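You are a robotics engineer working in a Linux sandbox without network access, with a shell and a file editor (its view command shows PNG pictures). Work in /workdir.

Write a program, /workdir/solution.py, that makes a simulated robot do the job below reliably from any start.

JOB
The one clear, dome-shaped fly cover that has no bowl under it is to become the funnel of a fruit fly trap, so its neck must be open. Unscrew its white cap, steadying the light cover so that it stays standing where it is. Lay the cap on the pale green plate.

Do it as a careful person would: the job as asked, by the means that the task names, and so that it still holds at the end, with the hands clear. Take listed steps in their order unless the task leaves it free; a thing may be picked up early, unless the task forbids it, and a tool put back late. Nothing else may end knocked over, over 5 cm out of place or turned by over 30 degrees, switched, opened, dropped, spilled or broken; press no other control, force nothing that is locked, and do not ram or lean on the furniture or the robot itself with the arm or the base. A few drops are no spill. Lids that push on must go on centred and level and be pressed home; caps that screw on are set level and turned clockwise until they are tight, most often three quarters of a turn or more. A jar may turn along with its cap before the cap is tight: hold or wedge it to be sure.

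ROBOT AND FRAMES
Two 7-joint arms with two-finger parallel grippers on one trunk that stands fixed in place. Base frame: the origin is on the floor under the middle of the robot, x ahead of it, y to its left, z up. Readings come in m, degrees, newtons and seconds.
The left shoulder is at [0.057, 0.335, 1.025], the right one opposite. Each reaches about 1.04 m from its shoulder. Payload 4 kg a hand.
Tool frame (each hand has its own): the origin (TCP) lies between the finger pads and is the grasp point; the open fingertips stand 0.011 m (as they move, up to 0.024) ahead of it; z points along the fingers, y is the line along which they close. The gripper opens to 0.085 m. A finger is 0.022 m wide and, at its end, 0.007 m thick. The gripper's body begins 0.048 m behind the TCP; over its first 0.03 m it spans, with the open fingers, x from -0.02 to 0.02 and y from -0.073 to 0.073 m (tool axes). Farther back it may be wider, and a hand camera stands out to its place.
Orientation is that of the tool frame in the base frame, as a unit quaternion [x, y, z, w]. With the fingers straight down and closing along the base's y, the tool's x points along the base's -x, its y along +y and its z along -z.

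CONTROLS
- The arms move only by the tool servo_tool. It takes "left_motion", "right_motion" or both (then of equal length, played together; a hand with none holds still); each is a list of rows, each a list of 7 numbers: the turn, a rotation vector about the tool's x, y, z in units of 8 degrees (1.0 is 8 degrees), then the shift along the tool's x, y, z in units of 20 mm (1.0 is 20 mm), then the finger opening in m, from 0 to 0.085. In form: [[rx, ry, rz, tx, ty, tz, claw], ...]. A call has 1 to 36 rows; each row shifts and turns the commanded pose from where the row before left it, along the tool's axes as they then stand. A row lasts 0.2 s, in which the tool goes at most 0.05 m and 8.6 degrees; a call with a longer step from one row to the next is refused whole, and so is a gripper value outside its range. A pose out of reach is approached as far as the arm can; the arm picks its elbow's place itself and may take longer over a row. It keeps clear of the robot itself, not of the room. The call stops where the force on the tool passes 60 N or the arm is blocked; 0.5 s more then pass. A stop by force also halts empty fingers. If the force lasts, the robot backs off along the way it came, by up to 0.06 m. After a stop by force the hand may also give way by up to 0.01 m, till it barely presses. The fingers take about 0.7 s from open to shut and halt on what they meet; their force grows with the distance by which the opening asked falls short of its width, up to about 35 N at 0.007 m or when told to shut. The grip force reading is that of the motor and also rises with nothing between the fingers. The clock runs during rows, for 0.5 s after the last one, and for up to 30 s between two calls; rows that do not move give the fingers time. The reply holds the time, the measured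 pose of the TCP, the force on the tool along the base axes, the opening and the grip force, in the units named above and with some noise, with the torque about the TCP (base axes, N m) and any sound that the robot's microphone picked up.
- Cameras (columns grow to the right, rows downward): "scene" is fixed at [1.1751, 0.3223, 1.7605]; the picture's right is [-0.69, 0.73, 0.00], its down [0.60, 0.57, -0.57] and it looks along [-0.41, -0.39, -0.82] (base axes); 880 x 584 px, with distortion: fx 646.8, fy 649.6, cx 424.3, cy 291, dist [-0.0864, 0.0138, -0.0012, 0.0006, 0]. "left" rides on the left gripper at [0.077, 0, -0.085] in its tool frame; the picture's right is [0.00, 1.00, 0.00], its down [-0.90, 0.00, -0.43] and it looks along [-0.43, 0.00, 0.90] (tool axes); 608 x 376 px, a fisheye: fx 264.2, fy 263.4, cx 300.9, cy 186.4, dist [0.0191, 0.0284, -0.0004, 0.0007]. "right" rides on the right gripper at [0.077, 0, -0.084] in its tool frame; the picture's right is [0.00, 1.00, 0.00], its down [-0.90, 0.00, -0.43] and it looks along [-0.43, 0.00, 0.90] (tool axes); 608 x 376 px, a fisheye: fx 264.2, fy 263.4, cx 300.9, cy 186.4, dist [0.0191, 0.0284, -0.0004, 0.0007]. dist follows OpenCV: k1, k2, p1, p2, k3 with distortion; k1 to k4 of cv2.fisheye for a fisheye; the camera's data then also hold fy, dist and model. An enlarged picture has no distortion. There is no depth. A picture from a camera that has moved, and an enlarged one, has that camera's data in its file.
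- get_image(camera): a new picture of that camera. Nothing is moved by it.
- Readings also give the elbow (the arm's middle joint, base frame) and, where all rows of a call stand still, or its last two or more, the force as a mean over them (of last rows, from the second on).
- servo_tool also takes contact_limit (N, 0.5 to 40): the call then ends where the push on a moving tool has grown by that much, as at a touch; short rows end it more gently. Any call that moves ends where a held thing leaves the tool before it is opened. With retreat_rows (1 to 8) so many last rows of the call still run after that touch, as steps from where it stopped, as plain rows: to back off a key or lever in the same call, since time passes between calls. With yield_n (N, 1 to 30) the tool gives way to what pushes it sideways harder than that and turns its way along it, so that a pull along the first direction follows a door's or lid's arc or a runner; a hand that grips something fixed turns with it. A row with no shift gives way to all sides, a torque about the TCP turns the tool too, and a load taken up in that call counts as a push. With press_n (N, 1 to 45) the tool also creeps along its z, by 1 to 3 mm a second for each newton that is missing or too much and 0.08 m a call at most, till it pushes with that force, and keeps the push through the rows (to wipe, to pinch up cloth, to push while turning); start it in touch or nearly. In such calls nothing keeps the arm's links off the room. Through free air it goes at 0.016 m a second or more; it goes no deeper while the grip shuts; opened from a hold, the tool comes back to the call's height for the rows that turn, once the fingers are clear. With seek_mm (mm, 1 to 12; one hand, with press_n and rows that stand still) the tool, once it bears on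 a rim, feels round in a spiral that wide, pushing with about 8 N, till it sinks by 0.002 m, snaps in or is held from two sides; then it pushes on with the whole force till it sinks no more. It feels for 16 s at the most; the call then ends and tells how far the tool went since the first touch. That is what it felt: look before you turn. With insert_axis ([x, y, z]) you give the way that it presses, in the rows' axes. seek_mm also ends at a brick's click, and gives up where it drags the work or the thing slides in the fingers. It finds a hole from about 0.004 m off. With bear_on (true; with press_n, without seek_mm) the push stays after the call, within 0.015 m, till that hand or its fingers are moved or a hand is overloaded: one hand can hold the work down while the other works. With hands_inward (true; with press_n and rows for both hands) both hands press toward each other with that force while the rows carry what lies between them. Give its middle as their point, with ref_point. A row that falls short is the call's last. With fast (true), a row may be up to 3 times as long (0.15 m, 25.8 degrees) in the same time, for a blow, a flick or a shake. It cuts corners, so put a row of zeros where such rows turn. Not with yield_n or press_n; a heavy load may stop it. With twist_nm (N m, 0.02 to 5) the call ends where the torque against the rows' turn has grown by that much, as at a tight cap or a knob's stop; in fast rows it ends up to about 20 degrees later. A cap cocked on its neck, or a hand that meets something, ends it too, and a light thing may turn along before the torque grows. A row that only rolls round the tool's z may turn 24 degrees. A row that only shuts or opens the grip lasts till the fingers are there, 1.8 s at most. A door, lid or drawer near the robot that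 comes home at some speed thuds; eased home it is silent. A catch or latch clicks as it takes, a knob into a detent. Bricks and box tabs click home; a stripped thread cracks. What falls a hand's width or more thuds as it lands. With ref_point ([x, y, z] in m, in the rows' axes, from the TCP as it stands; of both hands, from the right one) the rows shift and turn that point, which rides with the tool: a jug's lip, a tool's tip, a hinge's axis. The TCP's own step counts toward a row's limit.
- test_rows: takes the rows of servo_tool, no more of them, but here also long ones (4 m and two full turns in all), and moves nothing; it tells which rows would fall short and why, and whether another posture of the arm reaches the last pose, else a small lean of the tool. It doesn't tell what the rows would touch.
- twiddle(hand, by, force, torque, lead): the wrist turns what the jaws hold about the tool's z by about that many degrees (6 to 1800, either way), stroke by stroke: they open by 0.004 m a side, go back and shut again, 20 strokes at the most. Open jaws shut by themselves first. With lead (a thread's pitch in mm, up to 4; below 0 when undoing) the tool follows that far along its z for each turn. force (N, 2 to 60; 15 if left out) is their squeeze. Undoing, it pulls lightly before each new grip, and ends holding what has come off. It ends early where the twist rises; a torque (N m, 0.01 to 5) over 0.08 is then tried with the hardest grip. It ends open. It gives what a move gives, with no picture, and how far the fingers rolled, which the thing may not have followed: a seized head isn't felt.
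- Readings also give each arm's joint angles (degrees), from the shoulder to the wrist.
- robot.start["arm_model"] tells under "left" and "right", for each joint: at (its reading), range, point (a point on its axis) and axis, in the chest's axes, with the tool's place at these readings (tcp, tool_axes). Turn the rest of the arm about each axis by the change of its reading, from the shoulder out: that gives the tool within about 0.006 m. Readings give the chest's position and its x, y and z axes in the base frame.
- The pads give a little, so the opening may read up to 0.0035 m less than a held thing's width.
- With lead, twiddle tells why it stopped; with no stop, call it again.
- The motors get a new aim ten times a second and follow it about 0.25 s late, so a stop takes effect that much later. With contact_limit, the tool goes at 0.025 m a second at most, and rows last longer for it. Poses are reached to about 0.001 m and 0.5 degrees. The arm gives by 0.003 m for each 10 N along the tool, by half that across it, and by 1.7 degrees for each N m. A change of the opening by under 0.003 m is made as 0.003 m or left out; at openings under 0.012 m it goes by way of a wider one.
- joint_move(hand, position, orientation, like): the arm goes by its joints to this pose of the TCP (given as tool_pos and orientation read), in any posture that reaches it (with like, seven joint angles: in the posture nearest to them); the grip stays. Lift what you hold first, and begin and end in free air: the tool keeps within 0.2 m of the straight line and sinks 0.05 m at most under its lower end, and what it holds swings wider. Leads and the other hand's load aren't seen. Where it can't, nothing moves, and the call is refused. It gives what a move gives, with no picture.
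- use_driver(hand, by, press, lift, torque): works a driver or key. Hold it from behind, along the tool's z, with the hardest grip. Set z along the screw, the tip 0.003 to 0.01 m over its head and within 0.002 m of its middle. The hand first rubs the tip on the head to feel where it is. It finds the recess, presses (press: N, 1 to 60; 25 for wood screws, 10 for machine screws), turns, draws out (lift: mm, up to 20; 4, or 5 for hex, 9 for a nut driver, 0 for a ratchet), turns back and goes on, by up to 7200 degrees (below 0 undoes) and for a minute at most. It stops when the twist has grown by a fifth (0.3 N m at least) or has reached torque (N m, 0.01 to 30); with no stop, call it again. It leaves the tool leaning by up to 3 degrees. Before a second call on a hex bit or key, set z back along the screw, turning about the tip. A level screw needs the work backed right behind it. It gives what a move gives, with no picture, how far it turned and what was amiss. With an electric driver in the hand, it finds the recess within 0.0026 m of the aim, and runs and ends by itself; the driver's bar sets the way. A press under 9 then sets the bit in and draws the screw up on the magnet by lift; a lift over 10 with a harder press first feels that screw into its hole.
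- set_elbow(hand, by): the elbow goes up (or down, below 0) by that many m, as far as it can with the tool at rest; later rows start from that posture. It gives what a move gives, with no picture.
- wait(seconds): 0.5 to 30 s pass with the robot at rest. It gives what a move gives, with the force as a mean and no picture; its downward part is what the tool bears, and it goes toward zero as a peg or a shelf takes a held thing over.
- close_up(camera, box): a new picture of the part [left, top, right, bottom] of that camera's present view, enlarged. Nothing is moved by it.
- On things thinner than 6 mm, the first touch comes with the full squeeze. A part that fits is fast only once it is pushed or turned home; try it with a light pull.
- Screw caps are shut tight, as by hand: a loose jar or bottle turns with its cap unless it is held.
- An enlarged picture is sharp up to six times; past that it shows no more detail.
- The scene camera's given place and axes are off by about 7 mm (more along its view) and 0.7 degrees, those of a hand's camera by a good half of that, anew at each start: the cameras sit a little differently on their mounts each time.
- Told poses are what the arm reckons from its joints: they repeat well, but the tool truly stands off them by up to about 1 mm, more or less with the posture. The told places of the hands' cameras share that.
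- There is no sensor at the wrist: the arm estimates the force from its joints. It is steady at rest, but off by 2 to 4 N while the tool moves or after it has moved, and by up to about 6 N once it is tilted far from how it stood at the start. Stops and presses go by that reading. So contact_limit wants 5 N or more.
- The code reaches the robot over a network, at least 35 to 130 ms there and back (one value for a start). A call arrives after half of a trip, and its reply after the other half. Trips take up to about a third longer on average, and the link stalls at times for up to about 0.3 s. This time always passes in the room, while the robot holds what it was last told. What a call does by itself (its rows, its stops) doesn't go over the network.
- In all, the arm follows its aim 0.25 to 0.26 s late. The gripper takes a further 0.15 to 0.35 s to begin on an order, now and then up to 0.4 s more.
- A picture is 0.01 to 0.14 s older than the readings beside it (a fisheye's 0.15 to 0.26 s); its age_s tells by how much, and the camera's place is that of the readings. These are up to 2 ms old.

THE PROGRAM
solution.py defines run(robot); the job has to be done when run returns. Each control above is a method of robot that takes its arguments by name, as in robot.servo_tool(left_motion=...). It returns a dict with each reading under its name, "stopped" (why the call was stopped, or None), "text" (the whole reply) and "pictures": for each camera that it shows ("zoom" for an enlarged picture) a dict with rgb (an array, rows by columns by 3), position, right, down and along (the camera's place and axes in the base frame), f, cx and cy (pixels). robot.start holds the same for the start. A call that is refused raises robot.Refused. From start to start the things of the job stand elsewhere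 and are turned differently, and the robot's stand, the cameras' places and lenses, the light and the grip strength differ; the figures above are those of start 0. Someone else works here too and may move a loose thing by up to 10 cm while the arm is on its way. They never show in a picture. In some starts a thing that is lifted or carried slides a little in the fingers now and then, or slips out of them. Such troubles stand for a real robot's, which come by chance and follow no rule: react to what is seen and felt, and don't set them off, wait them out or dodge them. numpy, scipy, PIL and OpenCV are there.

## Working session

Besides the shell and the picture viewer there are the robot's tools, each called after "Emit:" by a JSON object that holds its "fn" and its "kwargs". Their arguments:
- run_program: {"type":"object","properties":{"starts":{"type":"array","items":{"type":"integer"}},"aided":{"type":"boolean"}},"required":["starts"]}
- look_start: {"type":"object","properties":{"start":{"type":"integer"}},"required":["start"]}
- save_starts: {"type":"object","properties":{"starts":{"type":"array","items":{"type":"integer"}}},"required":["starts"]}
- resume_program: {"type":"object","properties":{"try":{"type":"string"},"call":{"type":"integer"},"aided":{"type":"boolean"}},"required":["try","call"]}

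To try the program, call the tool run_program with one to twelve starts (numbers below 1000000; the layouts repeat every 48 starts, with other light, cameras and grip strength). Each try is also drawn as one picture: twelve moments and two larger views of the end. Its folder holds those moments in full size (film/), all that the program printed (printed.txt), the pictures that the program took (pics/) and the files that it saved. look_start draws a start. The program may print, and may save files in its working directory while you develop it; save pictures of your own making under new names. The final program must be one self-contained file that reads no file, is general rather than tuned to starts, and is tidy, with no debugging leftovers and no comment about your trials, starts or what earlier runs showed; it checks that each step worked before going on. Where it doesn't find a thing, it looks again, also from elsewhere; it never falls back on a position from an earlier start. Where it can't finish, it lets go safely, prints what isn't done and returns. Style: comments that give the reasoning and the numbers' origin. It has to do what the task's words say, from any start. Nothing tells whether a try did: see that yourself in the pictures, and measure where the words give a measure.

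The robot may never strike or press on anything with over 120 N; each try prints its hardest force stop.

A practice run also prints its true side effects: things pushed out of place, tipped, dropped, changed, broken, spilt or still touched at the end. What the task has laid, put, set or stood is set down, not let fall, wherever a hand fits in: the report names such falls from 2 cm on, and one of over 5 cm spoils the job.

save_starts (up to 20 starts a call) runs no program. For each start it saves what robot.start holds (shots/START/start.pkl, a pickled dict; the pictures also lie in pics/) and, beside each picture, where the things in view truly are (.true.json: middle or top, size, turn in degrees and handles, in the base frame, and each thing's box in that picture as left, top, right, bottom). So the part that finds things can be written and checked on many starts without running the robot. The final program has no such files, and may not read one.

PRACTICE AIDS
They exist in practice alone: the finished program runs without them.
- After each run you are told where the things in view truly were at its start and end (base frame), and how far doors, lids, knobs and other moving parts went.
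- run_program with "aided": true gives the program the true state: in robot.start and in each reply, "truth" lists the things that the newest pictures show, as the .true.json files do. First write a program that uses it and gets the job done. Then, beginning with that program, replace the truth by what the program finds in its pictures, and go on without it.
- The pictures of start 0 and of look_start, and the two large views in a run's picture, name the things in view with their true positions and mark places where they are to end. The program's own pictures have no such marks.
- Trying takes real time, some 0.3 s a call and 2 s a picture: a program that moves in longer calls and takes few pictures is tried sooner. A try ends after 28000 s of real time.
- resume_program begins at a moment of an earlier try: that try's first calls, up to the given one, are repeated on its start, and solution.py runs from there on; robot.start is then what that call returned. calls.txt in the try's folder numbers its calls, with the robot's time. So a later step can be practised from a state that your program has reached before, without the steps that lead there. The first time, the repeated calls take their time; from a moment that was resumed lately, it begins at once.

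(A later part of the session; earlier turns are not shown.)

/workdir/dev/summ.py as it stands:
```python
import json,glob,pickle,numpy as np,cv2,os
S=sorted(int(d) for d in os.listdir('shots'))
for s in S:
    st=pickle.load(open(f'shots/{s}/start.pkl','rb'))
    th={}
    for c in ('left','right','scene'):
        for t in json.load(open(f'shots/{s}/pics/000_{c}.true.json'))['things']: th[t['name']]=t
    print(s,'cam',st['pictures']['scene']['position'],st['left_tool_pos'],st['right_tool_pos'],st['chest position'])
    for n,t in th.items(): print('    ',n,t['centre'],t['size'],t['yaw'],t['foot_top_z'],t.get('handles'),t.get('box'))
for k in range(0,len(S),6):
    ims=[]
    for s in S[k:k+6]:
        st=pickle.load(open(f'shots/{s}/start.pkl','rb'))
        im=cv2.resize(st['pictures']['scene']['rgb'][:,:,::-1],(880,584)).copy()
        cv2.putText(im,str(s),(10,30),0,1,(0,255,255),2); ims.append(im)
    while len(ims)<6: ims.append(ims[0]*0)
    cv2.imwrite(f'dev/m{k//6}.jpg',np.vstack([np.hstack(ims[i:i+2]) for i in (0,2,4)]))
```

View /workdir/dev/m0.jpg

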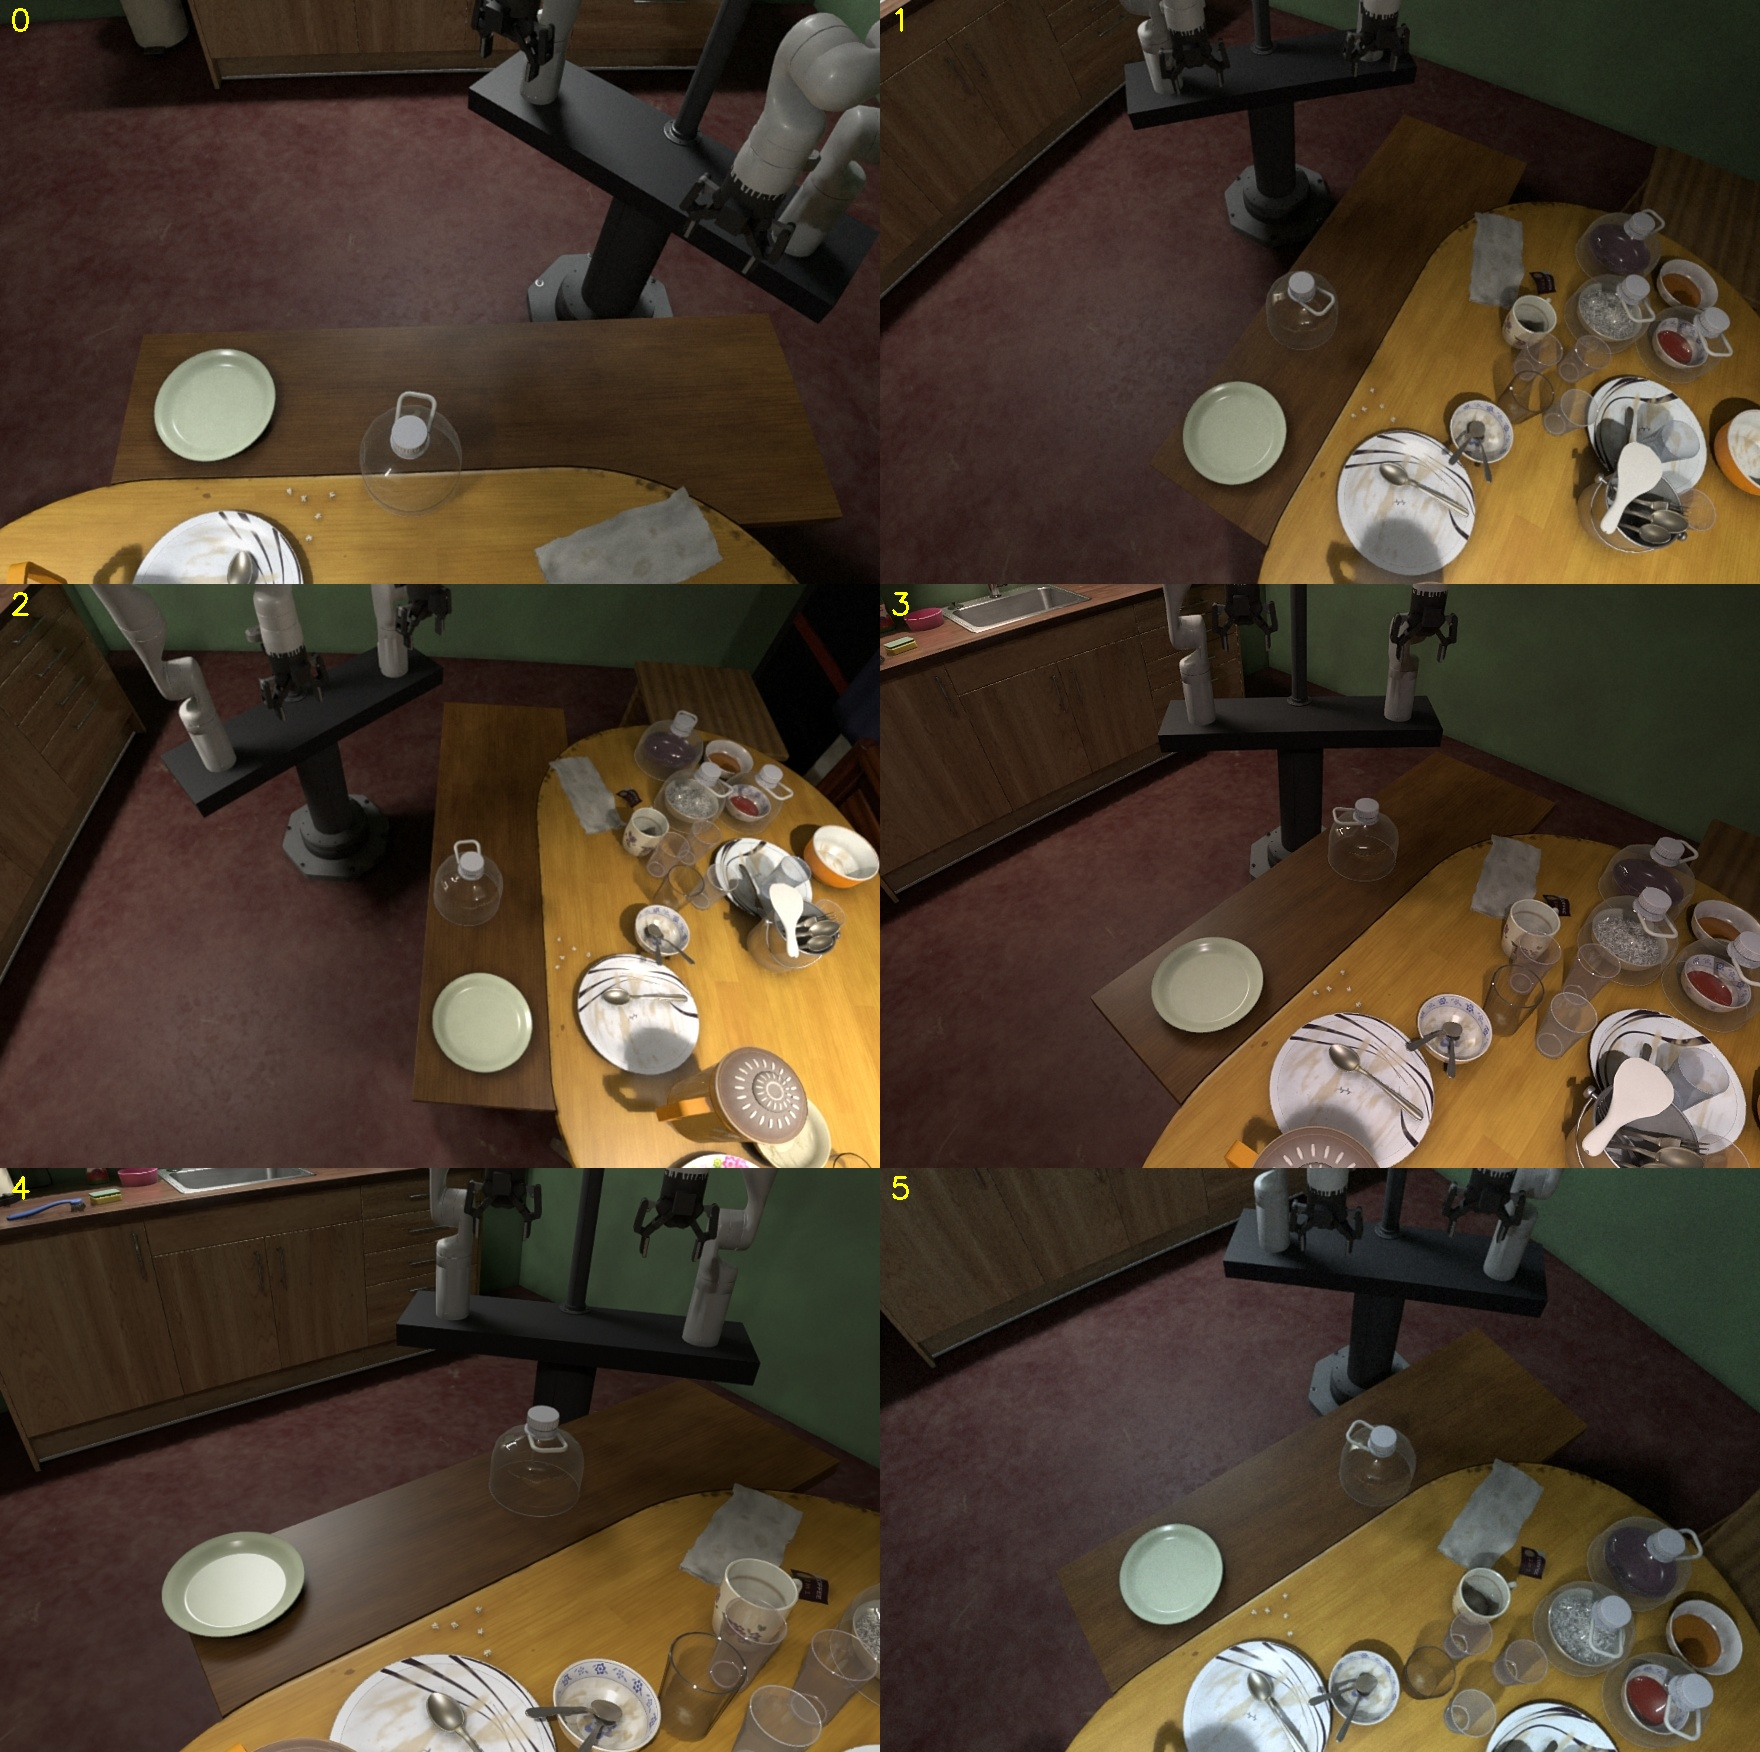

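View /workdir/dev/m2.jpg

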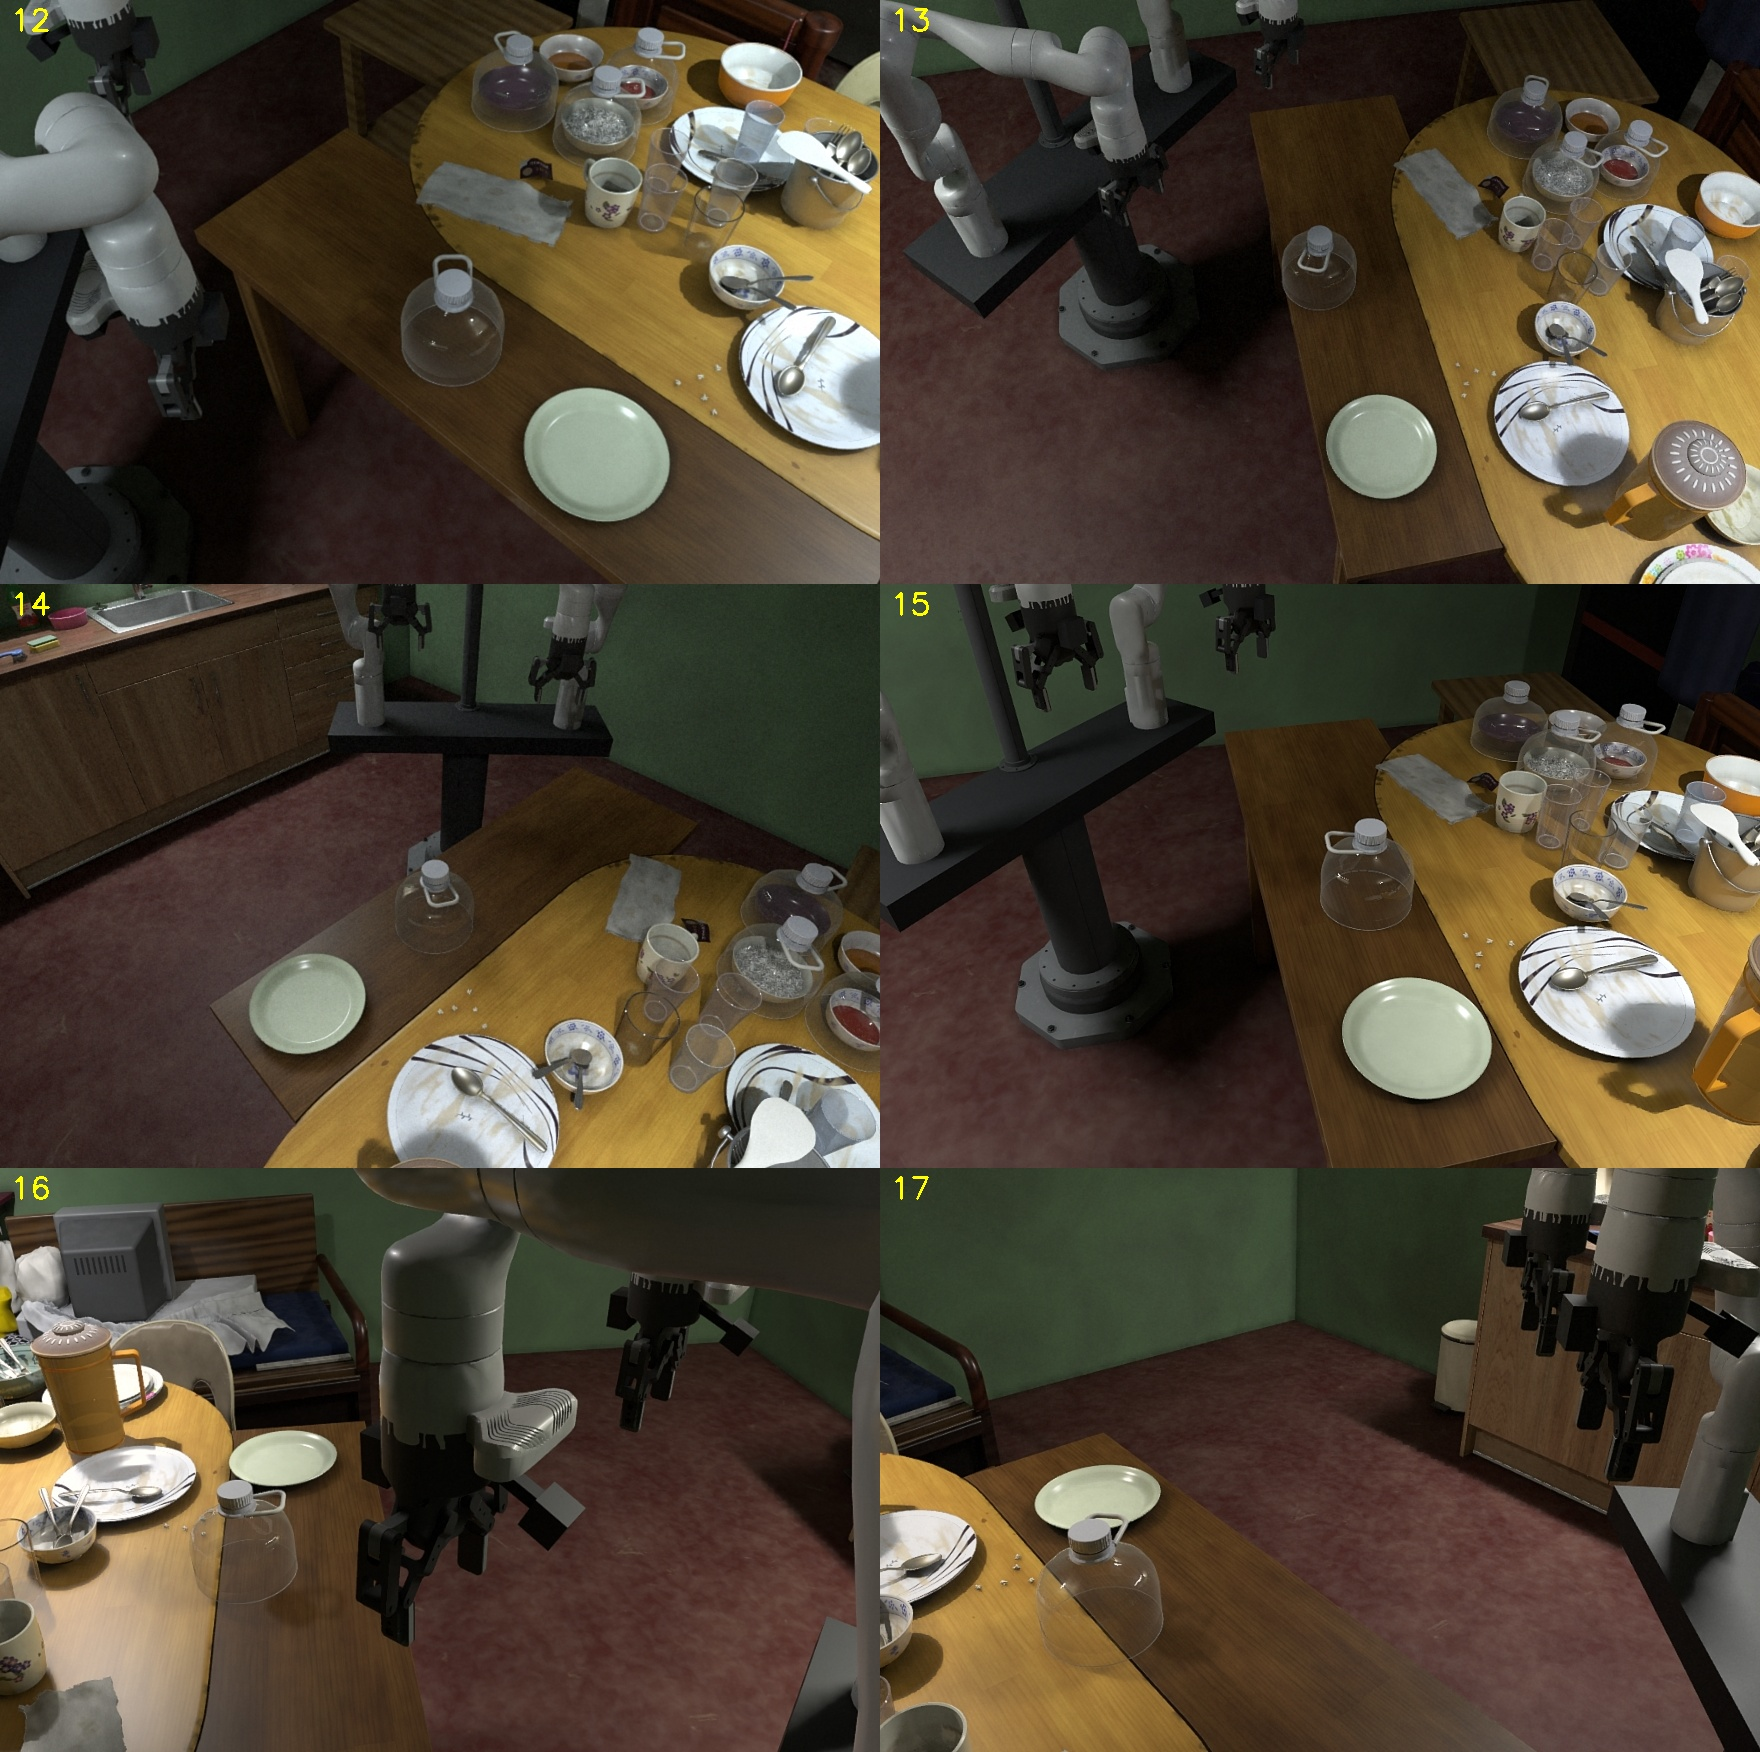

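Emit:
{"fn": "save_starts", "kwargs": {"starts": [32,33,34,35,36,37,38,39,40,41,42,43,44,45,46,47]}}

```text
shots/32: start.pkl, pics/000_scene.true.json, pics/000_right.true.json, pics/000_left.true.json
shots/33: start.pkl, pics/000_scene.true.json, pics/000_right.true.json, pics/000_left.true.json
shots/34: start.pkl, pics/000_scene.true.json, pics/000_right.true.json, pics/000_left.true.json
shots/35: start.pkl, pics/000_scene.true.json, pics/000_right.true.json, pics/000_left.true.json
shots/36: start.pkl, pics/000_scene.true.json, pics/000_right.true.json, pics/000_left.true.json
shots/37: start.pkl, pics/000_scene.true.json, pics/000_right.true.json, pics/000_left.true.json
shots/38: start.pkl, pics/000_scene.true.json, pics/000_right.true.json, pics/000_left.true.json
shots/39: start.pkl, pics/000_scene.true.json, pics/000_right.true.json, pics/000_left.true.json
shots/40: start.pkl, pics/000_scene.true.json, pics/000_right.true.json, pics/000_left.true.json
shots/41: start.pkl, pics/000_scene.true.json, pics/000_right.true.json, pics/000_left.true.json
shots/42: start.pkl, pics/000_scene.true.json, pics/000_right.true.json, pics/000_left.true.json
shots/43: start.pkl, pics/000_scene.true.json, pics/000_right.true.json, pics/000_left.true.json
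shots/44: start.pkl, pics/000_scene.true.json, pics/000_right.true.json, pics/000_left.true.json
shots/45: start.pkl, pics/000_scene.true.json, pics/000_right.true.json, pics/000_left.true.json
shots/46: start.pkl, pics/000_scene.true.json, pics/000_right.true.json, pics/000_left.true.json
shots/47: start.pkl, pics/000_scene.true.json, pics/000_right.true.json, pics/000_left.true.json
```

```bash
cd /workdir; python3 dev/summ.py > /dev/null; cat > dev/reach.py <<'E'
import json,pickle,numpy as np,os
S=sorted(int(d) for d in os.listdir('shots'))
L=np.array([.06,.33,1.025]);R=np.array([.06,-.33,1.025])
for s in S:
    th={}
    for c in ('left','right','scene'):
        for t in json.load(open(f'shots/{s}/pics/000_{c}.true.json'))['things']: th[t['name']]=t
    c=np.array(th['dip bowl cover']['centre']);c[2]=.892
    p=np.array(th['green side plate']['centre']);p[2]=.768
    print(s,c[:2],th['dip bowl cover']['yaw'],'dL %.3f dR %.3f'%(np.linalg.norm(c-L),np.linalg.norm(c-R)),'| plate',p[:2],'dR %.3f hor %.3f'%(np.linalg.norm(p-R),np.linalg.norm((p-R)[:2])),'sep %.2f'%np.linalg.norm((p-c)[:2]),[n for n in th if n not in('dip bowl cover','green side plate','dip bowl cover cap')])
E
python3 dev/reach.py
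```

```text
0 [0.936 0.078] -148.0 dL 0.921 dR 0.975 | plate [ 1.085 -0.231] dR 1.061 hor 1.030 sep 0.34 []
1 [ 0.96  -0.116] 37.0 dL 1.013 dR 0.935 | plate [ 1.179 -0.306] dR 1.148 hor 1.119 sep 0.29 []
2 [ 0.869 -0.097] 145.0 dL 0.924 dR 0.852 | plate [ 1.107 -0.28 ] dR 1.079 hor 1.048 sep 0.30 []
3 [0.771 0.125] -86.0 dL 0.752 dR 0.855 | plate [ 1.112 -0.193] dR 1.092 hor 1.061 sep 0.47 []
4 [ 0.793 -0.039] 17.0 dL 0.831 dR 0.800 | plate [ 1.132 -0.434] dR 1.107 hor 1.077 sep 0.52 []
5 [0.79  0.052] -109.0 dL 0.792 dR 0.835 | plate [ 1.088 -0.314] dR 1.060 hor 1.028 sep 0.47 []
6 [ 0.855 -0.044] -37.0 dL 0.889 dR 0.855 | plate [ 1.093 -0.323] dR 1.065 hor 1.033 sep 0.37 []
7 [ 0.847 -0.113] 161.0 dL 0.913 dR 0.827 | plate [ 1.018 -0.302] dR 0.992 hor 0.958 sep 0.25 []
8 [0.81  0.117] 166.0 dL 0.791 dR 0.883 | plate [ 1.077 -0.241] dR 1.053 hor 1.021 sep 0.45 []
9 [0.727 0.18 ] -120.0 dL 0.696 dR 0.850 | plate [ 1.06  -0.216] dR 1.039 hor 1.006 sep 0.52 []
10 [ 0.699 -0.032] 139.0 dL 0.746 dR 0.718 | plate [ 1.078 -0.299] dR 1.050 hor 1.018 sep 0.46 []
11 [0.715 0.154] -58.0 dL 0.691 dR 0.825 | plate [ 0.897 -0.158] dR 0.892 hor 0.854 sep 0.36 []
12 [0.822 0.074] 88.0 dL 0.815 dR 0.873 | plate [ 1.01  -0.129] dR 1.004 hor 0.971 sep 0.28 []
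13 [0.745 0.002] -71.0 dL 0.771 dR 0.773 | plate [ 1.053 -0.252] dR 1.029 hor 0.996 sep 0.40 []
14 [ 0.96  -0.117] 16.0 dL 1.014 dR 0.934 | plate [ 1.158 -0.337] dR 1.128 hor 1.098 sep 0.30 []
15 [0.872 0.012] -141.0 dL 0.882 dR 0.891 | plate [ 1.075 -0.213] dR 1.054 hor 1.022 sep 0.30 []
16 [ 0.928 -0.033] -139.0 dL 0.950 dR 0.927 | plate [ 1.101 -0.289] dR 1.073 hor 1.042 sep 0.31 []
17 [ 0.96  -0.013] -92.0 dL 0.972 dR 0.963 | plate [ 1.053 -0.293] dR 1.026 hor 0.994 sep 0.30 []
18 [0.758 0.204] 78.0 dL 0.722 dR 0.889 | plate [ 1.034 -0.165] dR 1.021 hor 0.988 sep 0.46 []
19 [0.799 0.065] -65.0 dL 0.796 dR 0.848 | plate [ 1.015 -0.239] dR 0.993 hor 0.959 sep 0.37 []
20 [ 0.798 -0.007] 83.0 dL 0.822 dR 0.816 | plate [ 0.95  -0.227] dR 0.932 hor 0.896 sep 0.27 []
21 [ 0.839 -0.045] 166.0 dL 0.875 dR 0.840 | plate [ 1.048 -0.311] dR 1.021 hor 0.988 sep 0.34 []
22 [ 0.828 -0.121] -175.0 dL 0.901 dR 0.807 | plate [ 1.032 -0.305] dR 1.006 hor 0.972 sep 0.27 []
23 [0.711 0.148] 7.0 dL 0.689 dR 0.819 | plate [ 1.107 -0.211] dR 1.085 hor 1.054 sep 0.53 []
24 [0.732 0.075] -73.0 dL 0.731 dR 0.796 | plate [ 1.143 -0.302] dR 1.113 hor 1.083 sep 0.56 []
25 [0.765 0.051] -72.0 dL 0.770 dR 0.812 | plate [ 1.031 -0.24 ] dR 1.008 hor 0.975 sep 0.39 []
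26 [ 0.936 -0.094] 62.0 dL 0.982 dR 0.917 | plate [ 1.115 -0.366] dR 1.086 hor 1.056 sep 0.33 []
27 [0.687 0.034] 96.0 dL 0.706 dR 0.737 | plate [ 0.921 -0.167] dR 0.913 hor 0.876 sep 0.31 []
28 [0.744 0.095] 100.0 dL 0.735 dR 0.816 | plate [ 1.037 -0.157] dR 1.025 hor 0.992 sep 0.39 []
29 [0.684 0.127] -21.0 dL 0.670 dR 0.785 | plate [ 1.059 -0.177] dR 1.043 hor 1.011 sep 0.48 []
30 [0.976 0.113] -61.0 dL 0.951 dR 1.026 | plate [ 1.028 -0.157] dR 1.016 hor 0.983 sep 0.27 []
31 [0.798 0.007] 6.0 dL 0.816 dR 0.822 | plate [ 1.075 -0.29 ] dR 1.048 hor 1.016 sep 0.41 []
32 [ 0.793 -0.02 ] -29.0 dL 0.823 dR 0.807 | plate [ 0.979 -0.258] dR 0.957 hor 0.922 sep 0.30 []
33 [0.813 0.005] -47.0 dL 0.831 dR 0.835 | plate [ 1.048 -0.171] dR 1.033 hor 1.001 sep 0.29 []
34 [0.788 0.071] -74.0 dL 0.784 dR 0.842 | plate [ 0.962 -0.23 ] dR 0.943 hor 0.908 sep 0.35 []
35 [0.953 0.054] -130.0 dL 0.944 dR 0.981 | plate [ 1.095 -0.27 ] dR 1.068 hor 1.037 sep 0.35 []
36 [0.747 0.145] 85.0 dL 0.724 dR 0.846 | plate [ 1.05  -0.167] dR 1.036 hor 1.003 sep 0.43 []
37 [0.875 0.092] 3.0 dL 0.859 dR 0.927 | plate [ 1.168 -0.216] dR 1.143 hor 1.114 sep 0.43 []
38 [0.658 0.1  ] -41.0 dL 0.654 dR 0.748 | plate [ 1.023 -0.258] dR 0.999 hor 0.966 sep 0.51 []
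39 [0.803 0.083] -142.0 dL 0.794 dR 0.860 | plate [ 1.111 -0.27 ] dR 1.084 hor 1.053 sep 0.47 []
40 [0.76  0.066] -32.0 dL 0.760 dR 0.815 | plate [ 1.02  -0.288] dR 0.995 hor 0.961 sep 0.44 []
41 [ 0.822 -0.059] 26.0 dL 0.866 dR 0.820 | plate [ 1.085 -0.277] dR 1.058 hor 1.026 sep 0.34 []
42 [0.733 0.098] -129.0 dL 0.724 dR 0.809 | plate [ 1.144 -0.352] dR 1.114 hor 1.084 sep 0.61 []
43 [0.784 0.11 ] -128.0 dL 0.768 dR 0.858 | plate [ 1.163 -0.275] dR 1.134 hor 1.104 sep 0.54 []
44 [0.804 0.08 ] 11.0 dL 0.796 dR 0.860 | plate [ 1.134 -0.245] dR 1.108 hor 1.077 sep 0.46 []
45 [0.775 0.068] 23.0 dL 0.773 dR 0.829 | plate [ 0.978 -0.15 ] dR 0.970 hor 0.935 sep 0.30 []
46 [0.767 0.121] -40.0 dL 0.749 dR 0.849 | plate [ 1.178 -0.263] dR 1.149 hor 1.120 sep 0.56 []
47 [ 0.794 -0.097] -88.0 dL 0.860 dR 0.781 | plate [ 1.054 -0.268] dR 1.029 hor 0.996 sep 0.31 []
```

```bash
cd /workdir; cat > dev/kin.py <<'E'
import numpy as np
from scipy.spatial.transform import Rotation as Rot
from scipy.optimize import least_squares
def unit(v):
    v=np.asarray(v,float); return v/np.linalg.norm(v)
def axrot(a,t):
    K=np.array([[0,-a[2],a[1]],[a[2],0,-a[0]],[-a[1],a[0],0]])
    return np.eye(3)+np.sin(t)*K+(1-np.cos(t))*K@K
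class Kin:
    def __init__(s,start,hand):
        m=start['arm_model'][hand]
        C=np.array(start['chest axes']).T; c=np.array(start['chest position'])
        s.at=np.radians(m['at']); s.rng=np.radians(m['range'])
        s.pt=np.array(m['point'])@C.T+c; s.ax=np.array([unit(C@a) for a in m['axis']])
        s.tcp=C@m['tcp']+c; s.R=C@np.array(m['tool_axes']).T
    def fk(s,q,full=False):
        R=np.eye(3);t=np.zeros(3);P=[];A=[]
        for i in range(7):
            P.append(R@s.pt[i]+t);A.append(R@s.ax[i])
            Ri=axrot(s.ax[i],q[i]-s.at[i])
            t=t+R@(s.pt[i]-Ri@s.pt[i]);R=R@Ri
        if full: return R@s.tcp+t,R@s.R,np.array(P),np.array(A)
        return R@s.tcp+t,R@s.R
    def ik(s,p,R,q0,w=0.002):
        def f(q):
            a,b=s.fk(q)
            return np.r_[a-p,0.2*Rot.from_matrix(b@R.T).as_rotvec(),w*(q-q0)]
        r=least_squares(f,np.clip(q0,s.rng[:,0]+1e-3,s.rng[:,1]-1e-3),bounds=(s.rng[:,0],s.rng[:,1]))
        return r.x,np.linalg.norm(r.fun[:6])
def side(az,pitch):
    "tool axes: fingers toward azimuth az, dipping by pitch, camera on top"
    az,pitch=np.radians([az,pitch])
    z=np.array([np.cos(az)*np.cos(pitch),np.sin(az)*np.cos(pitch),-np.sin(pitch)])
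    y=np.array([np.sin(az),-np.cos(az),0])
    return np.c_[np.cross(y,z),y,z]
E
cat > dev/k1.py <<'E'
import pickle,sys; sys.path.insert(0,'dev')
from kin import *
np.set_printoptions(precision=3,suppress=True,linewidth=150)
st=pickle.load(open('shots/0/start.pkl','rb'))
for h in ('left','right'):
    k=Kin(st,h)
    print(h,k.fk(k.at))
    p,R,P,A=k.fk(np.zeros(7),True); print(p,R,P,A,sep='\n')
    for az,pi,pos in ((0,15,(1.0,0,.85)),(0,45,(.75,0,.9)),(0,45,(.65,0.2 if h=='left' else -.2,1.0))):
        az=np.degrees(np.arctan2(pos[1]-k.pt[0][1],pos[0]))
        for q0 in ([0,60,0,30,0,10,90],[0,60,0,30,0,10,-90]):
            q,e=k.ik(np.array(pos),side(az,pi),np.radians(q0)); print(pos,pi,np.degrees(q),e,k.fk(q,True)[2][3])
print(side(0,0))
E
python3 dev/k1.py
```

```text
left (array([0.48 , 0.254, 1.043]), array([[-1.   , -0.001,  0.001],
       [-0.001,  1.   , -0.   ],
       [-0.001, -0.   , -1.   ]]))
[0.06  0.329 2.07 ]
[[-1.  0. -0.]
 [-0. -1. -0.]
 [-0. -0.  1.]]
[[0.06  0.33  0.896]
 [0.06  0.335 1.025]
 [0.06  0.342 1.235]
 [0.06  0.335 1.446]
 [0.06  0.329 1.654]
 [0.06  0.329 1.76 ]
 [0.06  0.329 1.928]]
[[ 0.  0. -1.]
 [-0.  1.  0.]
 [-0.  0.  1.]
 [-0.  1.  0.]
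 [-0. -0.  1.]
 [-0.  1.  0.]
 [-0. -0.  1.]]
(1.0, 0, 0.85) 15 [ 11.917  86.79  -34.544  32.972 -19.803 -15.21   53.541] 4.1922009580779396e-05 [0.472 0.25  1.052]
(1.0, 0, 0.85) 15 [ 28.752  85.229  36.655  34.789  15.431 -13.168 -51.972] 6.29117982150339e-05 [0.431 0.134 1.056]
(0.75, 0, 0.9) 45 [ 32.427  46.086  10.979  83.552 -40.811   7.492  34.288] 6.949850775905285e-05 [0.319 0.172 1.316]
(0.75, 0, 0.9) 45 [ 22.549  46.312  -6.353  82.956  43.867   7.935 -42.584] 2.632024157242259e-05 [0.342 0.219 1.316]
(0.65, 0.2, 1.0) 45 [ 23.637  20.085  14.066 110.259 -38.841   6.5    35.94 ] 8.774097892800571e-05 [0.196 0.277 1.42 ]
(0.65, 0.2, 1.0) 45 [  5.072  20.581 -10.232 109.473  43.646   7.092 -43.248] 3.8374965071823287e-05 [0.207 0.323 1.419]
right (array([ 0.422, -0.182,  1.096]), array([[-1.   , -0.002,  0.001],
       [-0.002,  1.   ,  0.001],
       [-0.001,  0.001, -1.   ]]))
[ 0.06  -0.329  2.069]
[[-1.  0.  0.]
 [-0. -1.  0.]
 [ 0.  0.  1.]]
[[ 0.06  -0.33   0.896]
 [ 0.06  -0.335  1.025]
 [ 0.06  -0.342  1.235]
 [ 0.06  -0.335  1.446]
 [ 0.06  -0.329  1.654]
 [ 0.06  -0.329  1.76 ]
 [ 0.06  -0.329  1.927]]
[[ 0.  0.  1.]
 [-0.  1.  0.]
 [ 0. -0. -1.]
 [-0.  1. -0.]
 [ 0. -0. -1.]
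 [-0.  1. -0.]
 [-0. -0. -1.]]
(1.0, 0, 0.85) 15 [ 11.85   86.747 -34.556  33.089 -19.761 -15.285  53.5  ] 4.1970594335027956e-05 [ 0.472 -0.25   1.052]
(1.0, 0, 0.85) 15 [ 28.764  85.189  36.706  34.913  15.329 -13.233 -51.923] 6.299581166597192e-05 [ 0.431 -0.134  1.056]
(0.75, 0, 0.9) 45 [ 32.403  46.054  10.989  83.605 -40.839   7.468  34.304] 6.951480631471375e-05 [ 0.319 -0.172  1.316]
(0.75, 0, 0.9) 45 [ 22.556  46.276  -6.294  83.007  43.867   7.903 -42.631] 2.6348275296838717e-05 [ 0.342 -0.218  1.316]
(0.65, -0.2, 1.0) 45 [ 23.638  20.048  14.111 110.303 -38.843   6.492  35.931] 8.791522468551308e-05 [ 0.196 -0.277  1.42 ]
(0.65, -0.2, 1.0) 45 [  5.079  20.541 -10.183 109.513  43.648   7.079 -43.279] 3.8400322767949275e-05 [ 0.207 -0.322  1.419]
[[ 0.  0.  1.]
 [ 0. -1.  0.]
 [ 1.  0. -0.]]
```

```bash
cd /workdir; cat > dev/base.py <<'E'
import pickle, json
import cv2
np.set_printoptions(precision=4,suppress=True,linewidth=170)
class B:
    def __init__(s,robot):
        s.r=robot; s.s=dict(robot.start); s.n=0
        s.claw={h:min(.085,robot.start[h+'_width']) for h in('left','right')}
        s.kin={h:Kin(robot.start,h) for h in ('left','right')} if 'arm_model' in robot.start else None
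    def up(s,rep):
        s.s.update(rep); return rep
    def pose(s,h): return np.array(s.s[h+'_tool_pos']),Rot.from_quat(s.s[h+'_orientation']).as_matrix()
    def rows(s,h,way,claw=None,step=.03,ang=7.,start=None):
        p,R=start or s.pose(h); out=[]
        if claw is None: claw=s.claw[h]
        for p1,R1 in way:
            rv=Rot.from_matrix(R.T@R1).as_rotvec(); d=np.array(p1)-p
            n=int(max(1,np.ceil(np.linalg.norm(d)/step),np.ceil(np.degrees(np.linalg.norm(rv))/ang)))
            for i in range(n):
                out.append([*(np.degrees(rv)/n/8),*(R.T@d/n/.02),claw]); R=R@Rot.from_rotvec(rv/n).as_matrix()
            p=np.array(p1)
        return [[float(x) for x in r] for r in out]
    def go(s,h,p,R,claw=None,step=.03,ang=7.,**kw):
        return s.path(h,[(p,R)],claw,step,ang,**kw)
    def path(s,h,way,claw=None,step=.03,ang=7.,**kw):
        if claw is not None: s.claw[h]=claw
        rows=s.rows(h,way,claw,step,ang)
        for i in range(0,len(rows),36):
            rep=s.up(s.r.servo_tool(**{h+'_motion':rows[i:i+36]},**kw))
            if rep['stopped']: break
        p,R=s.pose(h)
        print('path',h,'err mm',(p-way[-1][0])*1e3,'deg %.2f'%np.degrees(Rot.from_matrix(R.T@way[-1][1]).magnitude()),s.brief(h),rep['stopped'],list(rep.get('pictures',{})))
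        return rep
    def brief(s,h):
        return 't %.1f q %s F %s T %s w %.4f g %.1f'%(s.s['time_s'],s.s[h+'_joint angles'],s.s[h+'_wrist_force'],s.s[h+'_torque'],s.s[h+'_width'],s.s[h+'_grasp_force'])
    def grip(s,h,w):
        s.claw[h]=w; rep=s.up(s.r.servo_tool(**{h+'_motion':[[0,0,0,0,0,0,w]]})); print('grip',h,s.pose(h)[0],s.brief(h),rep['stopped']); return rep
    def jm(s,h,p,R,like=None):
        kw={} if like is None else {'like':[float(x) for x in like]}
        rep=s.up(s.r.joint_move(hand=h,position=[float(x) for x in p],orientation=[float(x) for x in Rot.from_matrix(R).as_quat()],**kw))
        print('jm',h,s.pose(h)[0]-p,s.brief(h),rep['stopped']); return rep
    def pic(s,cam): return s.r.get_image(camera=cam)['pictures'][cam]
    def zoom(s,cam,pic,P,half):
        u,v=project(pic,np.array(P,float)); H,W=pic['rgb'].shape[:2]
        hx,hy=half*W/H,half
        u=np.clip(u,hx,W-hx);v=np.clip(v,hy,H-hy)
        return s.r.close_up(camera=cam,box=[int(u-hx),int(v-hy),int(u+hx),int(v+hy)])['pictures']['zoom']
def project(pic,P):
    d=np.asarray(P,float)-pic['position']
    x,y,z=d@pic['right'],d@pic['down'],d@pic['along']
    k=pic.get('dist'); f=pic['f']; fy=pic.get('fy',f)
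    if pic.get('model')=='fisheye':
        r=np.hypot(x,y)+1e-12; t=np.arctan2(r,z); td=t*(1+k[0]*t**2+k[1]*t**4+k[2]*t**6+k[3]*t**8)
        a,b=x/r*td,y/r*td
    else:
        a,b=x/z,y/z
        if k is not None:
            r2=a*a+b*b; g=1+k[0]*r2+k[1]*r2**2+k[4]*r2**3
            a,b=a*g+2*k[2]*a*b+k[3]*(r2+2*a*a),b*g+k[2]*(r2+2*b*b)+2*k[3]*a*b
    return np.stack([pic['cx']+f*a,pic['cy']+fy*b],-1)
def thing(rep,name):
    t=rep['truth']
    if isinstance(t,dict): t=t.get('things',sum([v if isinstance(v,list) else v.get('things',[]) for v in t.values() if not isinstance(v,float)],[]))
    for x in t:
        if x['name']==name: return x
E
cat > dev/e1.py <<'E'
def run(robot):
    b=B(robot); print(robot.start['truth'])
    c=np.array(thing(robot.start,'dip bowl cover')['centre']); c[2]=.89
    sc=robot.start['pictures']['scene']
    z=b.zoom('scene',sc,c-[0,0,.04],50); print({k:v for k,v in z.items() if k!='rgb'})
    for h,sg in (('left',1),('right',-1)):
        az=np.degrees(np.arctan2(c[1]-sg*.33,c[0]-.06))
        R=side(az,30); p=c-R[:,2]*.16+[0,0,.0]
        q,e=b.kin[h].ik(p,R,np.radians([20,50,0,90,0,-20,0])); print(np.degrees(q),e)
        b.jm(h,p+[0,0,.05],R,np.degrees(q))
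        rep=b.go(h,p,R)
        print(rep['text'])
        pic=b.pic(h); z=b.zoom(h,pic,c-[0,0,.02],45); print({k:v for k,v in z.items() if k!='rgb'})
    R=side(az,0); p=c-R[:,2]*.11+[0,0,-.04]
    b.go('right',c-R[:,2]*.14+[0,0,.04],R)
    b.go('right',c-R[:,2]*.14+[0,0,-.05],R)
    pic=b.pic(h); z=b.zoom(h,pic,c-[0,0,.02],32); z=b.zoom(h,pic,c-[0,0,.05],90)
    sc=b.pic('scene')
    b.zoom('scene',sc,b.pose('right')[0],100)
E
cat > dev/mk.sh <<'E'
#!/bin/bash
cat dev/kin.py dev/base.py "$@" > solution.py
E
chmod +x dev/mk.sh; dev/mk.sh dev/e1.py
```

```text
(no output)
```

Emit:
{"fn": "run_program", "kwargs": {"starts": [0], "aided": true}}

```text
start 0: the program ran to its end; ended at 22 s after 16 calls; force stops 0; side effects: none; picture: runs/004_start0/film.png
truly, at the start (base frame, m): dip bowl cover middle [0.936, 0.078, 0.823], turned -148.0 degrees; green side plate middle [1.085, -0.231, 0.761], turned -113.0 degrees
truly, at the end (base frame, m): dip bowl cover middle [0.936, 0.078, 0.823], turned -148.0 degrees; green side plate middle [1.085, -0.231, 0.761], turned -113.0 degrees; dip bowl cover cap middle [0.936, 0.078, 0.892], turned -148.0 degrees; dish rag middle [0.816, 0.412, 0.753], its own corners [[0.671, 0.417, 0.754], [0.905, 0.301, 0.754], [0.957, 0.404, 0.755], [0.728, 0.522, 0.753]], 99% lying open; rice crumb middle [1.087, -0.009, 0.753], turned -45.0 degrees; rice crumb middle [1.094, -0.034, 0.753], turned 95.0 degrees; flower mug middle [1.003, 0.388, 0.798], turned 118.0 degrees; rice crumb middle [1.122, 0.041, 0.753], turned -125.0 degrees; plastic tumbler middle [1.09, 0.349, 0.805], turned -45.0 degrees; empty sachet middle [0.902, 0.492, 0.756], its own corners [[0.868, 0.472, 0.75], [0.93, 0.465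, 0.751], [0.934, 0.513, 0.75], [0.874, 0.52, 0.75]], 100% lying open; drinking glass middle [1.163, 0.285, 0.805], turned -45.0 degrees; dirty teaspoon middle [1.208, 0.154, 0.79], turned -59.0 degrees; blue pattern bowl middle [1.197, 0.186, 0.776], turned -45.0 degrees; dirty teaspoon middle [1.231, 0.175, 0.79], turned -19.0 degrees
.0, 0.0, 0.001]
right_wrist_force: [0.5, 0.0, 0.0]
right_torque: [-0.11, 0.1, 0.05]
right_width: 0.0851
right_grasp_force: 0.1
right_joint angles: [-24.1, 22.2, -67.8, 83.8, 20.5, 87.5, 137.1]
right_elbow: [0.1958, -0.401, 1.417]
left joints allow a turn about the tool's z of: [350.0, -350.0]
chest position: [-0.0001, -0.0, 1.0249]
chest axes: [[1.0, 0.0, 0.0], [0.0, 1.0, 0.0], [0.0, 0.0, 1.0]]
{'position': array([0.7689, 0.125 , 1.0801]), 'right': array([-0.276 , -0.9612, -0.0012]), 'down': array([-0.7915,  0.2281, -0.567 ]), 'along': array([ 0.5453, -0.1556, -0.8237]), 'f': 1058.4, 'cx': 309.9, 'cy': 403.3, 'age_s': 0.205}
[24.6581 46.9346 -0.2799 79.6893 -0.1367 -6.6299  0.3639] 1.3972413130570274e-05
jm right [-0.0001  0.0001  0.0005] t 16.8 q [24.5, 43.1, -0.6, 77.1, -7.1, -0.4, 7.6] F [-1.6, -2.1, 1.2] T [-0.14, 0.27, 0.13] w 0.0851 g 0.2 None
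path right err mm [ 2.8083 -0.0975 17.1   ] deg 1.49 t 17.9 q [23.2, 45.9, -2.4, 78.3, -4.6, -4.3, 4.7] F [-1.7, -2.9, 17.1] T [0.55, 1.44, 0.08] w 0.0851 g 0.1 None []
time_s: 17.9
left_tool_pos: [0.8023, 0.1171, 0.9621]
left_orientation: [0.855, -0.128, 0.499, 0.06]
left_wrist_force: [-1.5, 4.4, -12.6]
left_torque: [0.66, -0.86, -0.51]
left_width: 0.0848
left_grasp_force: 0.1
left_joint angles: [15.6, 42.0, -1.0, 93.1, -4.3, -15.5, 5.9]
left_elbow: [0.333, 0.2591, 1.338]
right_tool_pos: [0.8132, 0.0194, 0.9871]
right_orientation: [0.847, 0.178, 0.487, -0.117]
right_wrist_force: [-1.7, -2.9, 17.1]
right_torque: [0.55, 1.44, 0.08]
right_width: 0.0851
right_grasp_force: 0.1
right_joint angles: [23.2, 45.9, -2.4, 78.3, -4.6, -4.3, 4.7]
right_elbow: [0.3399, -0.216, 1.3177]
right joints allow a turn about the tool's z of: [350.0, -350.0]
chest position: [-0.0001, -0.0, 1.0249]
chest axes: [[1.0, 0.0, 0.0], [0.0, 1.0, 0.0], [0.0, 0.0, 1.0]]
{'position': array([0.7823, 0.0016, 1.0948]), 'right': array([ 0.4167, -0.9086, -0.0289]), 'down': array([-0.7552, -0.3283, -0.5672]), 'along': array([ 0.5059,  0.2582, -0.823 ]), 'f': 1064.3, 'cx': 301.3, 'cy': 360.9, 'age_s': 0.192}
path right err mm [ 0.91   -2.0912 -0.5   ] deg 0.70 t 20.0 q [24.0, 63.4, -0.8, 90.0, 0.8, -63.0, -0.2] F [0.9, -4.3, 18.2] T [0.43, 2.03, 0.1] w 0.0848 g 0.0 None []
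path right err mm [ 2.21   -4.7912 48.2   ] deg 2.16 t 21.2 q [23.4, 67.7, -1.1, 88.3, 1.7, -64.5, -1.0] F [-2.3, -2.7, -0.1] T [-0.13, 0.44, 0.02] w 0.0848 g 0.1 stopped in row 3 (left hand): the arm was blocked (hand on the other arm); the commanded pose is now the measured one []
```

```bash
cd /workdir; ls runs/004_start0 runs/004_start0/pics runs/004_start0/film; head -c 3500 runs/004_start0/printed.txt; cat runs/004_start0/calls.txt | cut -c1-200
```

```text
runs/004_start0:
calls.txt
film
film.png
pics
printed.txt
solution.py

runs/004_start0/film:
00_0s.png
01_0s.png
02_8s.png
03_8s.png
04_8s.png
05_17s.png
06_17s.png
07_22s.png
08_22s.png
09_22s.png
10_22s.png
11_22s.png

runs/004_start0/pics:
000_left.json
000_left.png
000_right.json
000_right.png
000_scene.json
000_scene.png
001_zoom.json
001_zoom.png
005_left.json
005_left.png
006_zoom.json
006_zoom.png
010_right.json
010_right.png
011_zoom.json
011_zoom.png
014_right.json
014_right.png
015_zoom.json
015_zoom.png
016_zoom.json
016_zoom.png
017_scene.json
017_scene.png
018_zoom.json
018_zoom.png
[{'name': 'dip bowl cover', 'centre': [0.936, 0.078, 0.823], 'size': [0.156, 0.152, 0.147], 'yaw': -148.0, 'tilt': 0, 'foot_top_z': [0.75, 0.897], 'handles': [[0.879, 0.042, 0.876]]}, {'name': 'green side plate', 'centre': [1.085, -0.231, 0.761], 'size': [0.202, 0.202, 0.022], 'yaw': -113.0, 'tilt': 0, 'foot_top_z': [0.75, 0.772]}]
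{'position': array([1.1751, 0.3223, 1.7605]), 'right': array([-0.6871,  0.7266,  0.    ]), 'down': array([ 0.5977,  0.5652, -0.5685]), 'along': array([-0.4131, -0.3906, -0.8227]), 'f': 3685.4, 'cx': 496.7, 'cy': -631.6, 'age_s': 0.049}
[ 15.9032  41.232   -0.0078  92.344    0.5888 -13.5745  -0.4853] 5.8796731446749665e-06
jm left [ 0.0001  0.0004 -0.0001] t 7.9 q [15.0, 36.9, -1.4, 89.6, -4.6, -6.5, 5.3] F [1.2, 1.2, 1.4] T [-0.17, -0.06, -0.28] w 0.0851 g 0.1 None
path left err mm [-0.1364 -0.7073 -0.3   ] deg 0.11 t 8.9 q [14.6, 41.3, -2.3, 92.3, -4.1, -13.7, 5.2] F [1.5, 0.7, 0.6] T [0.1, 0.01, -0.33] w 0.0851 g 0.1 None []
time_s: 8.9
left_tool_pos: [0.8027, 0.1156, 0.9697]
left_orientation: [0.858, -0.12, 0.495, 0.07]
left_wrist_force: [1.5, 0.7, 0.6]
left_torque: [0.1, 0.01, -0.33]
left_width: 0.0851
left_grasp_force: 0.1
left_joint angles: [14.6, 41.3, -2.3, 92.3, -4.1, -13.7, 5.2]
left_elbow: [0.3299, 0.2649, 1.3409]
right_tool_pos: [0.4223, -0.1822, 1.0961]
right_orientation: [-0.001, 1.0, 0.0, 0.001]
right_wrist_force: [0.5, 0.0, 0.0]
right_torque: [-0.11, 0.1, 0.05]
right_width: 0.0851
right_grasp_force: 0.1
right_joint angles: [-24.1, 22.2, -67.8, 83.8, 20.5, 87.5, 137.1]
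right_elbow: [0.1958, -0.401, 1.417]
left joints allow a turn about the tool's z of: [350.0, -350.0]
chest position: [-0.0001, -0.0, 1.0249]
chest axes: [[1.0, 0.0, 0.0], [0.0, 1.0, 0.0], [0.0, 0.0, 1.0]]
{'position': array([0.7689, 0.125 , 1.0801]), 'right': array([-0.276 , -0.9612, -0.0012]), 'down': array([-0.7915,  0.2281, -0.567 ]), 'along': array([ 0.5453, -0.1556, -0.8237]), 'f': 1058.4, 'cx': 309.9, 'cy': 403.3, 'age_s': 0.205}
[24.6581 46.9346 -0.2799 79.6893 -0.1367 -6.6299  0.3639] 1.3972413130570274e-05
jm right [-0.0001  0.0001  0.0005] t 16.8 q [24.5, 43.1, -0.6, 77.1, -7.1, -0.4, 7.6] F [-1.6, -2.1, 1.2] T [-0.14, 0.27, 0.13] w 0.0851 g 0.2 None
path right err mm [ 2.8083 -0.0975 17.1   ] deg 1.49 t 17.9 q [23.2, 45.9, -2.4, 78.3, -4.6, -4.3, 4.7] F [-1.7, -2.9, 17.1] T [0.55, 1.44, 0.08] w 0.0851 g 0.1 None []
time_s: 17.9
left_tool_pos: [0.8023, 0.1171, 0.9621]
left_orientation: [0.855, -0.128, 0.499, 0.06]
left_wrist_force: [-1.5, 4.4, -12.6]
left_torque: [0.66, -0.86, -0.51]
left_width: 0.0848
left_grasp_force: 0.1
left_joint angles: [15.6, 42.0, -1.0, 93.1, -4.3, -15.5, 5.9]
left_elbow: [0.333, 0.2591, 1.338]
right_tool_pos: [0.8132, 0.0194, 0.9871]
right_orientation: [0.847, 0.178, 0.487, -0.117]
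right_wrist_force: [-1.7, -2.9, 17.1]
right_torque: [0.55, 1.44, 0.08]
right_width: 0.0851
right_grasp_force: 0.1
right_joint angles: [23.2, 45.9, -2.4, 78.3, -4.6, -4.3, 4.7]
right_elbow: [0.3399, -0.216, 1.3177]
right joints allow a turn about the tool's z of: [350.0, -350.0]
chest position: [-0.0001, -0.0, 1.0249]
chest axes: [[1.0, 0.0, 0.0], [0.0, 1.0, 0.0], [0.0, 0.0, 1.0]]
{'position': array([0.7823, 0.0016, 1.0948]), 'right': array([ 0.4167, -0.9086, -0.0289]), 'down': array([-0.7552, -0.3283, -0.5672]), 'along': array([ 0.5059,  0.2582, -0.823 ]), 'f': 1064.3, 'cx': 301.3, 'cy': 360.9, 'age_s': 0.192}
path right err mm [ 0.91   -2.0912 -0.5   ] deg 0.70 t 20.0 q [24.0, 63.4, -0.8, 90.0, 0.8, -63.0, -0.2] F [1 0.1 s close_up
2 7.9 s joint_move
3 8.9 s servo_tool
4 9.0 s get_image
5 9.1 s close_up
6 16.8 s joint_move
7 17.9 s servo_tool
8 18.0 s get_image
9 18.2 s close_up
10 20.0 s servo_tool
11 21.2 s servo_tool
12 21.3 s get_image
13 21.4 s close_up
14 21.6 s close_up
15 21.7 s get_image
16 21.9 s close_up
```

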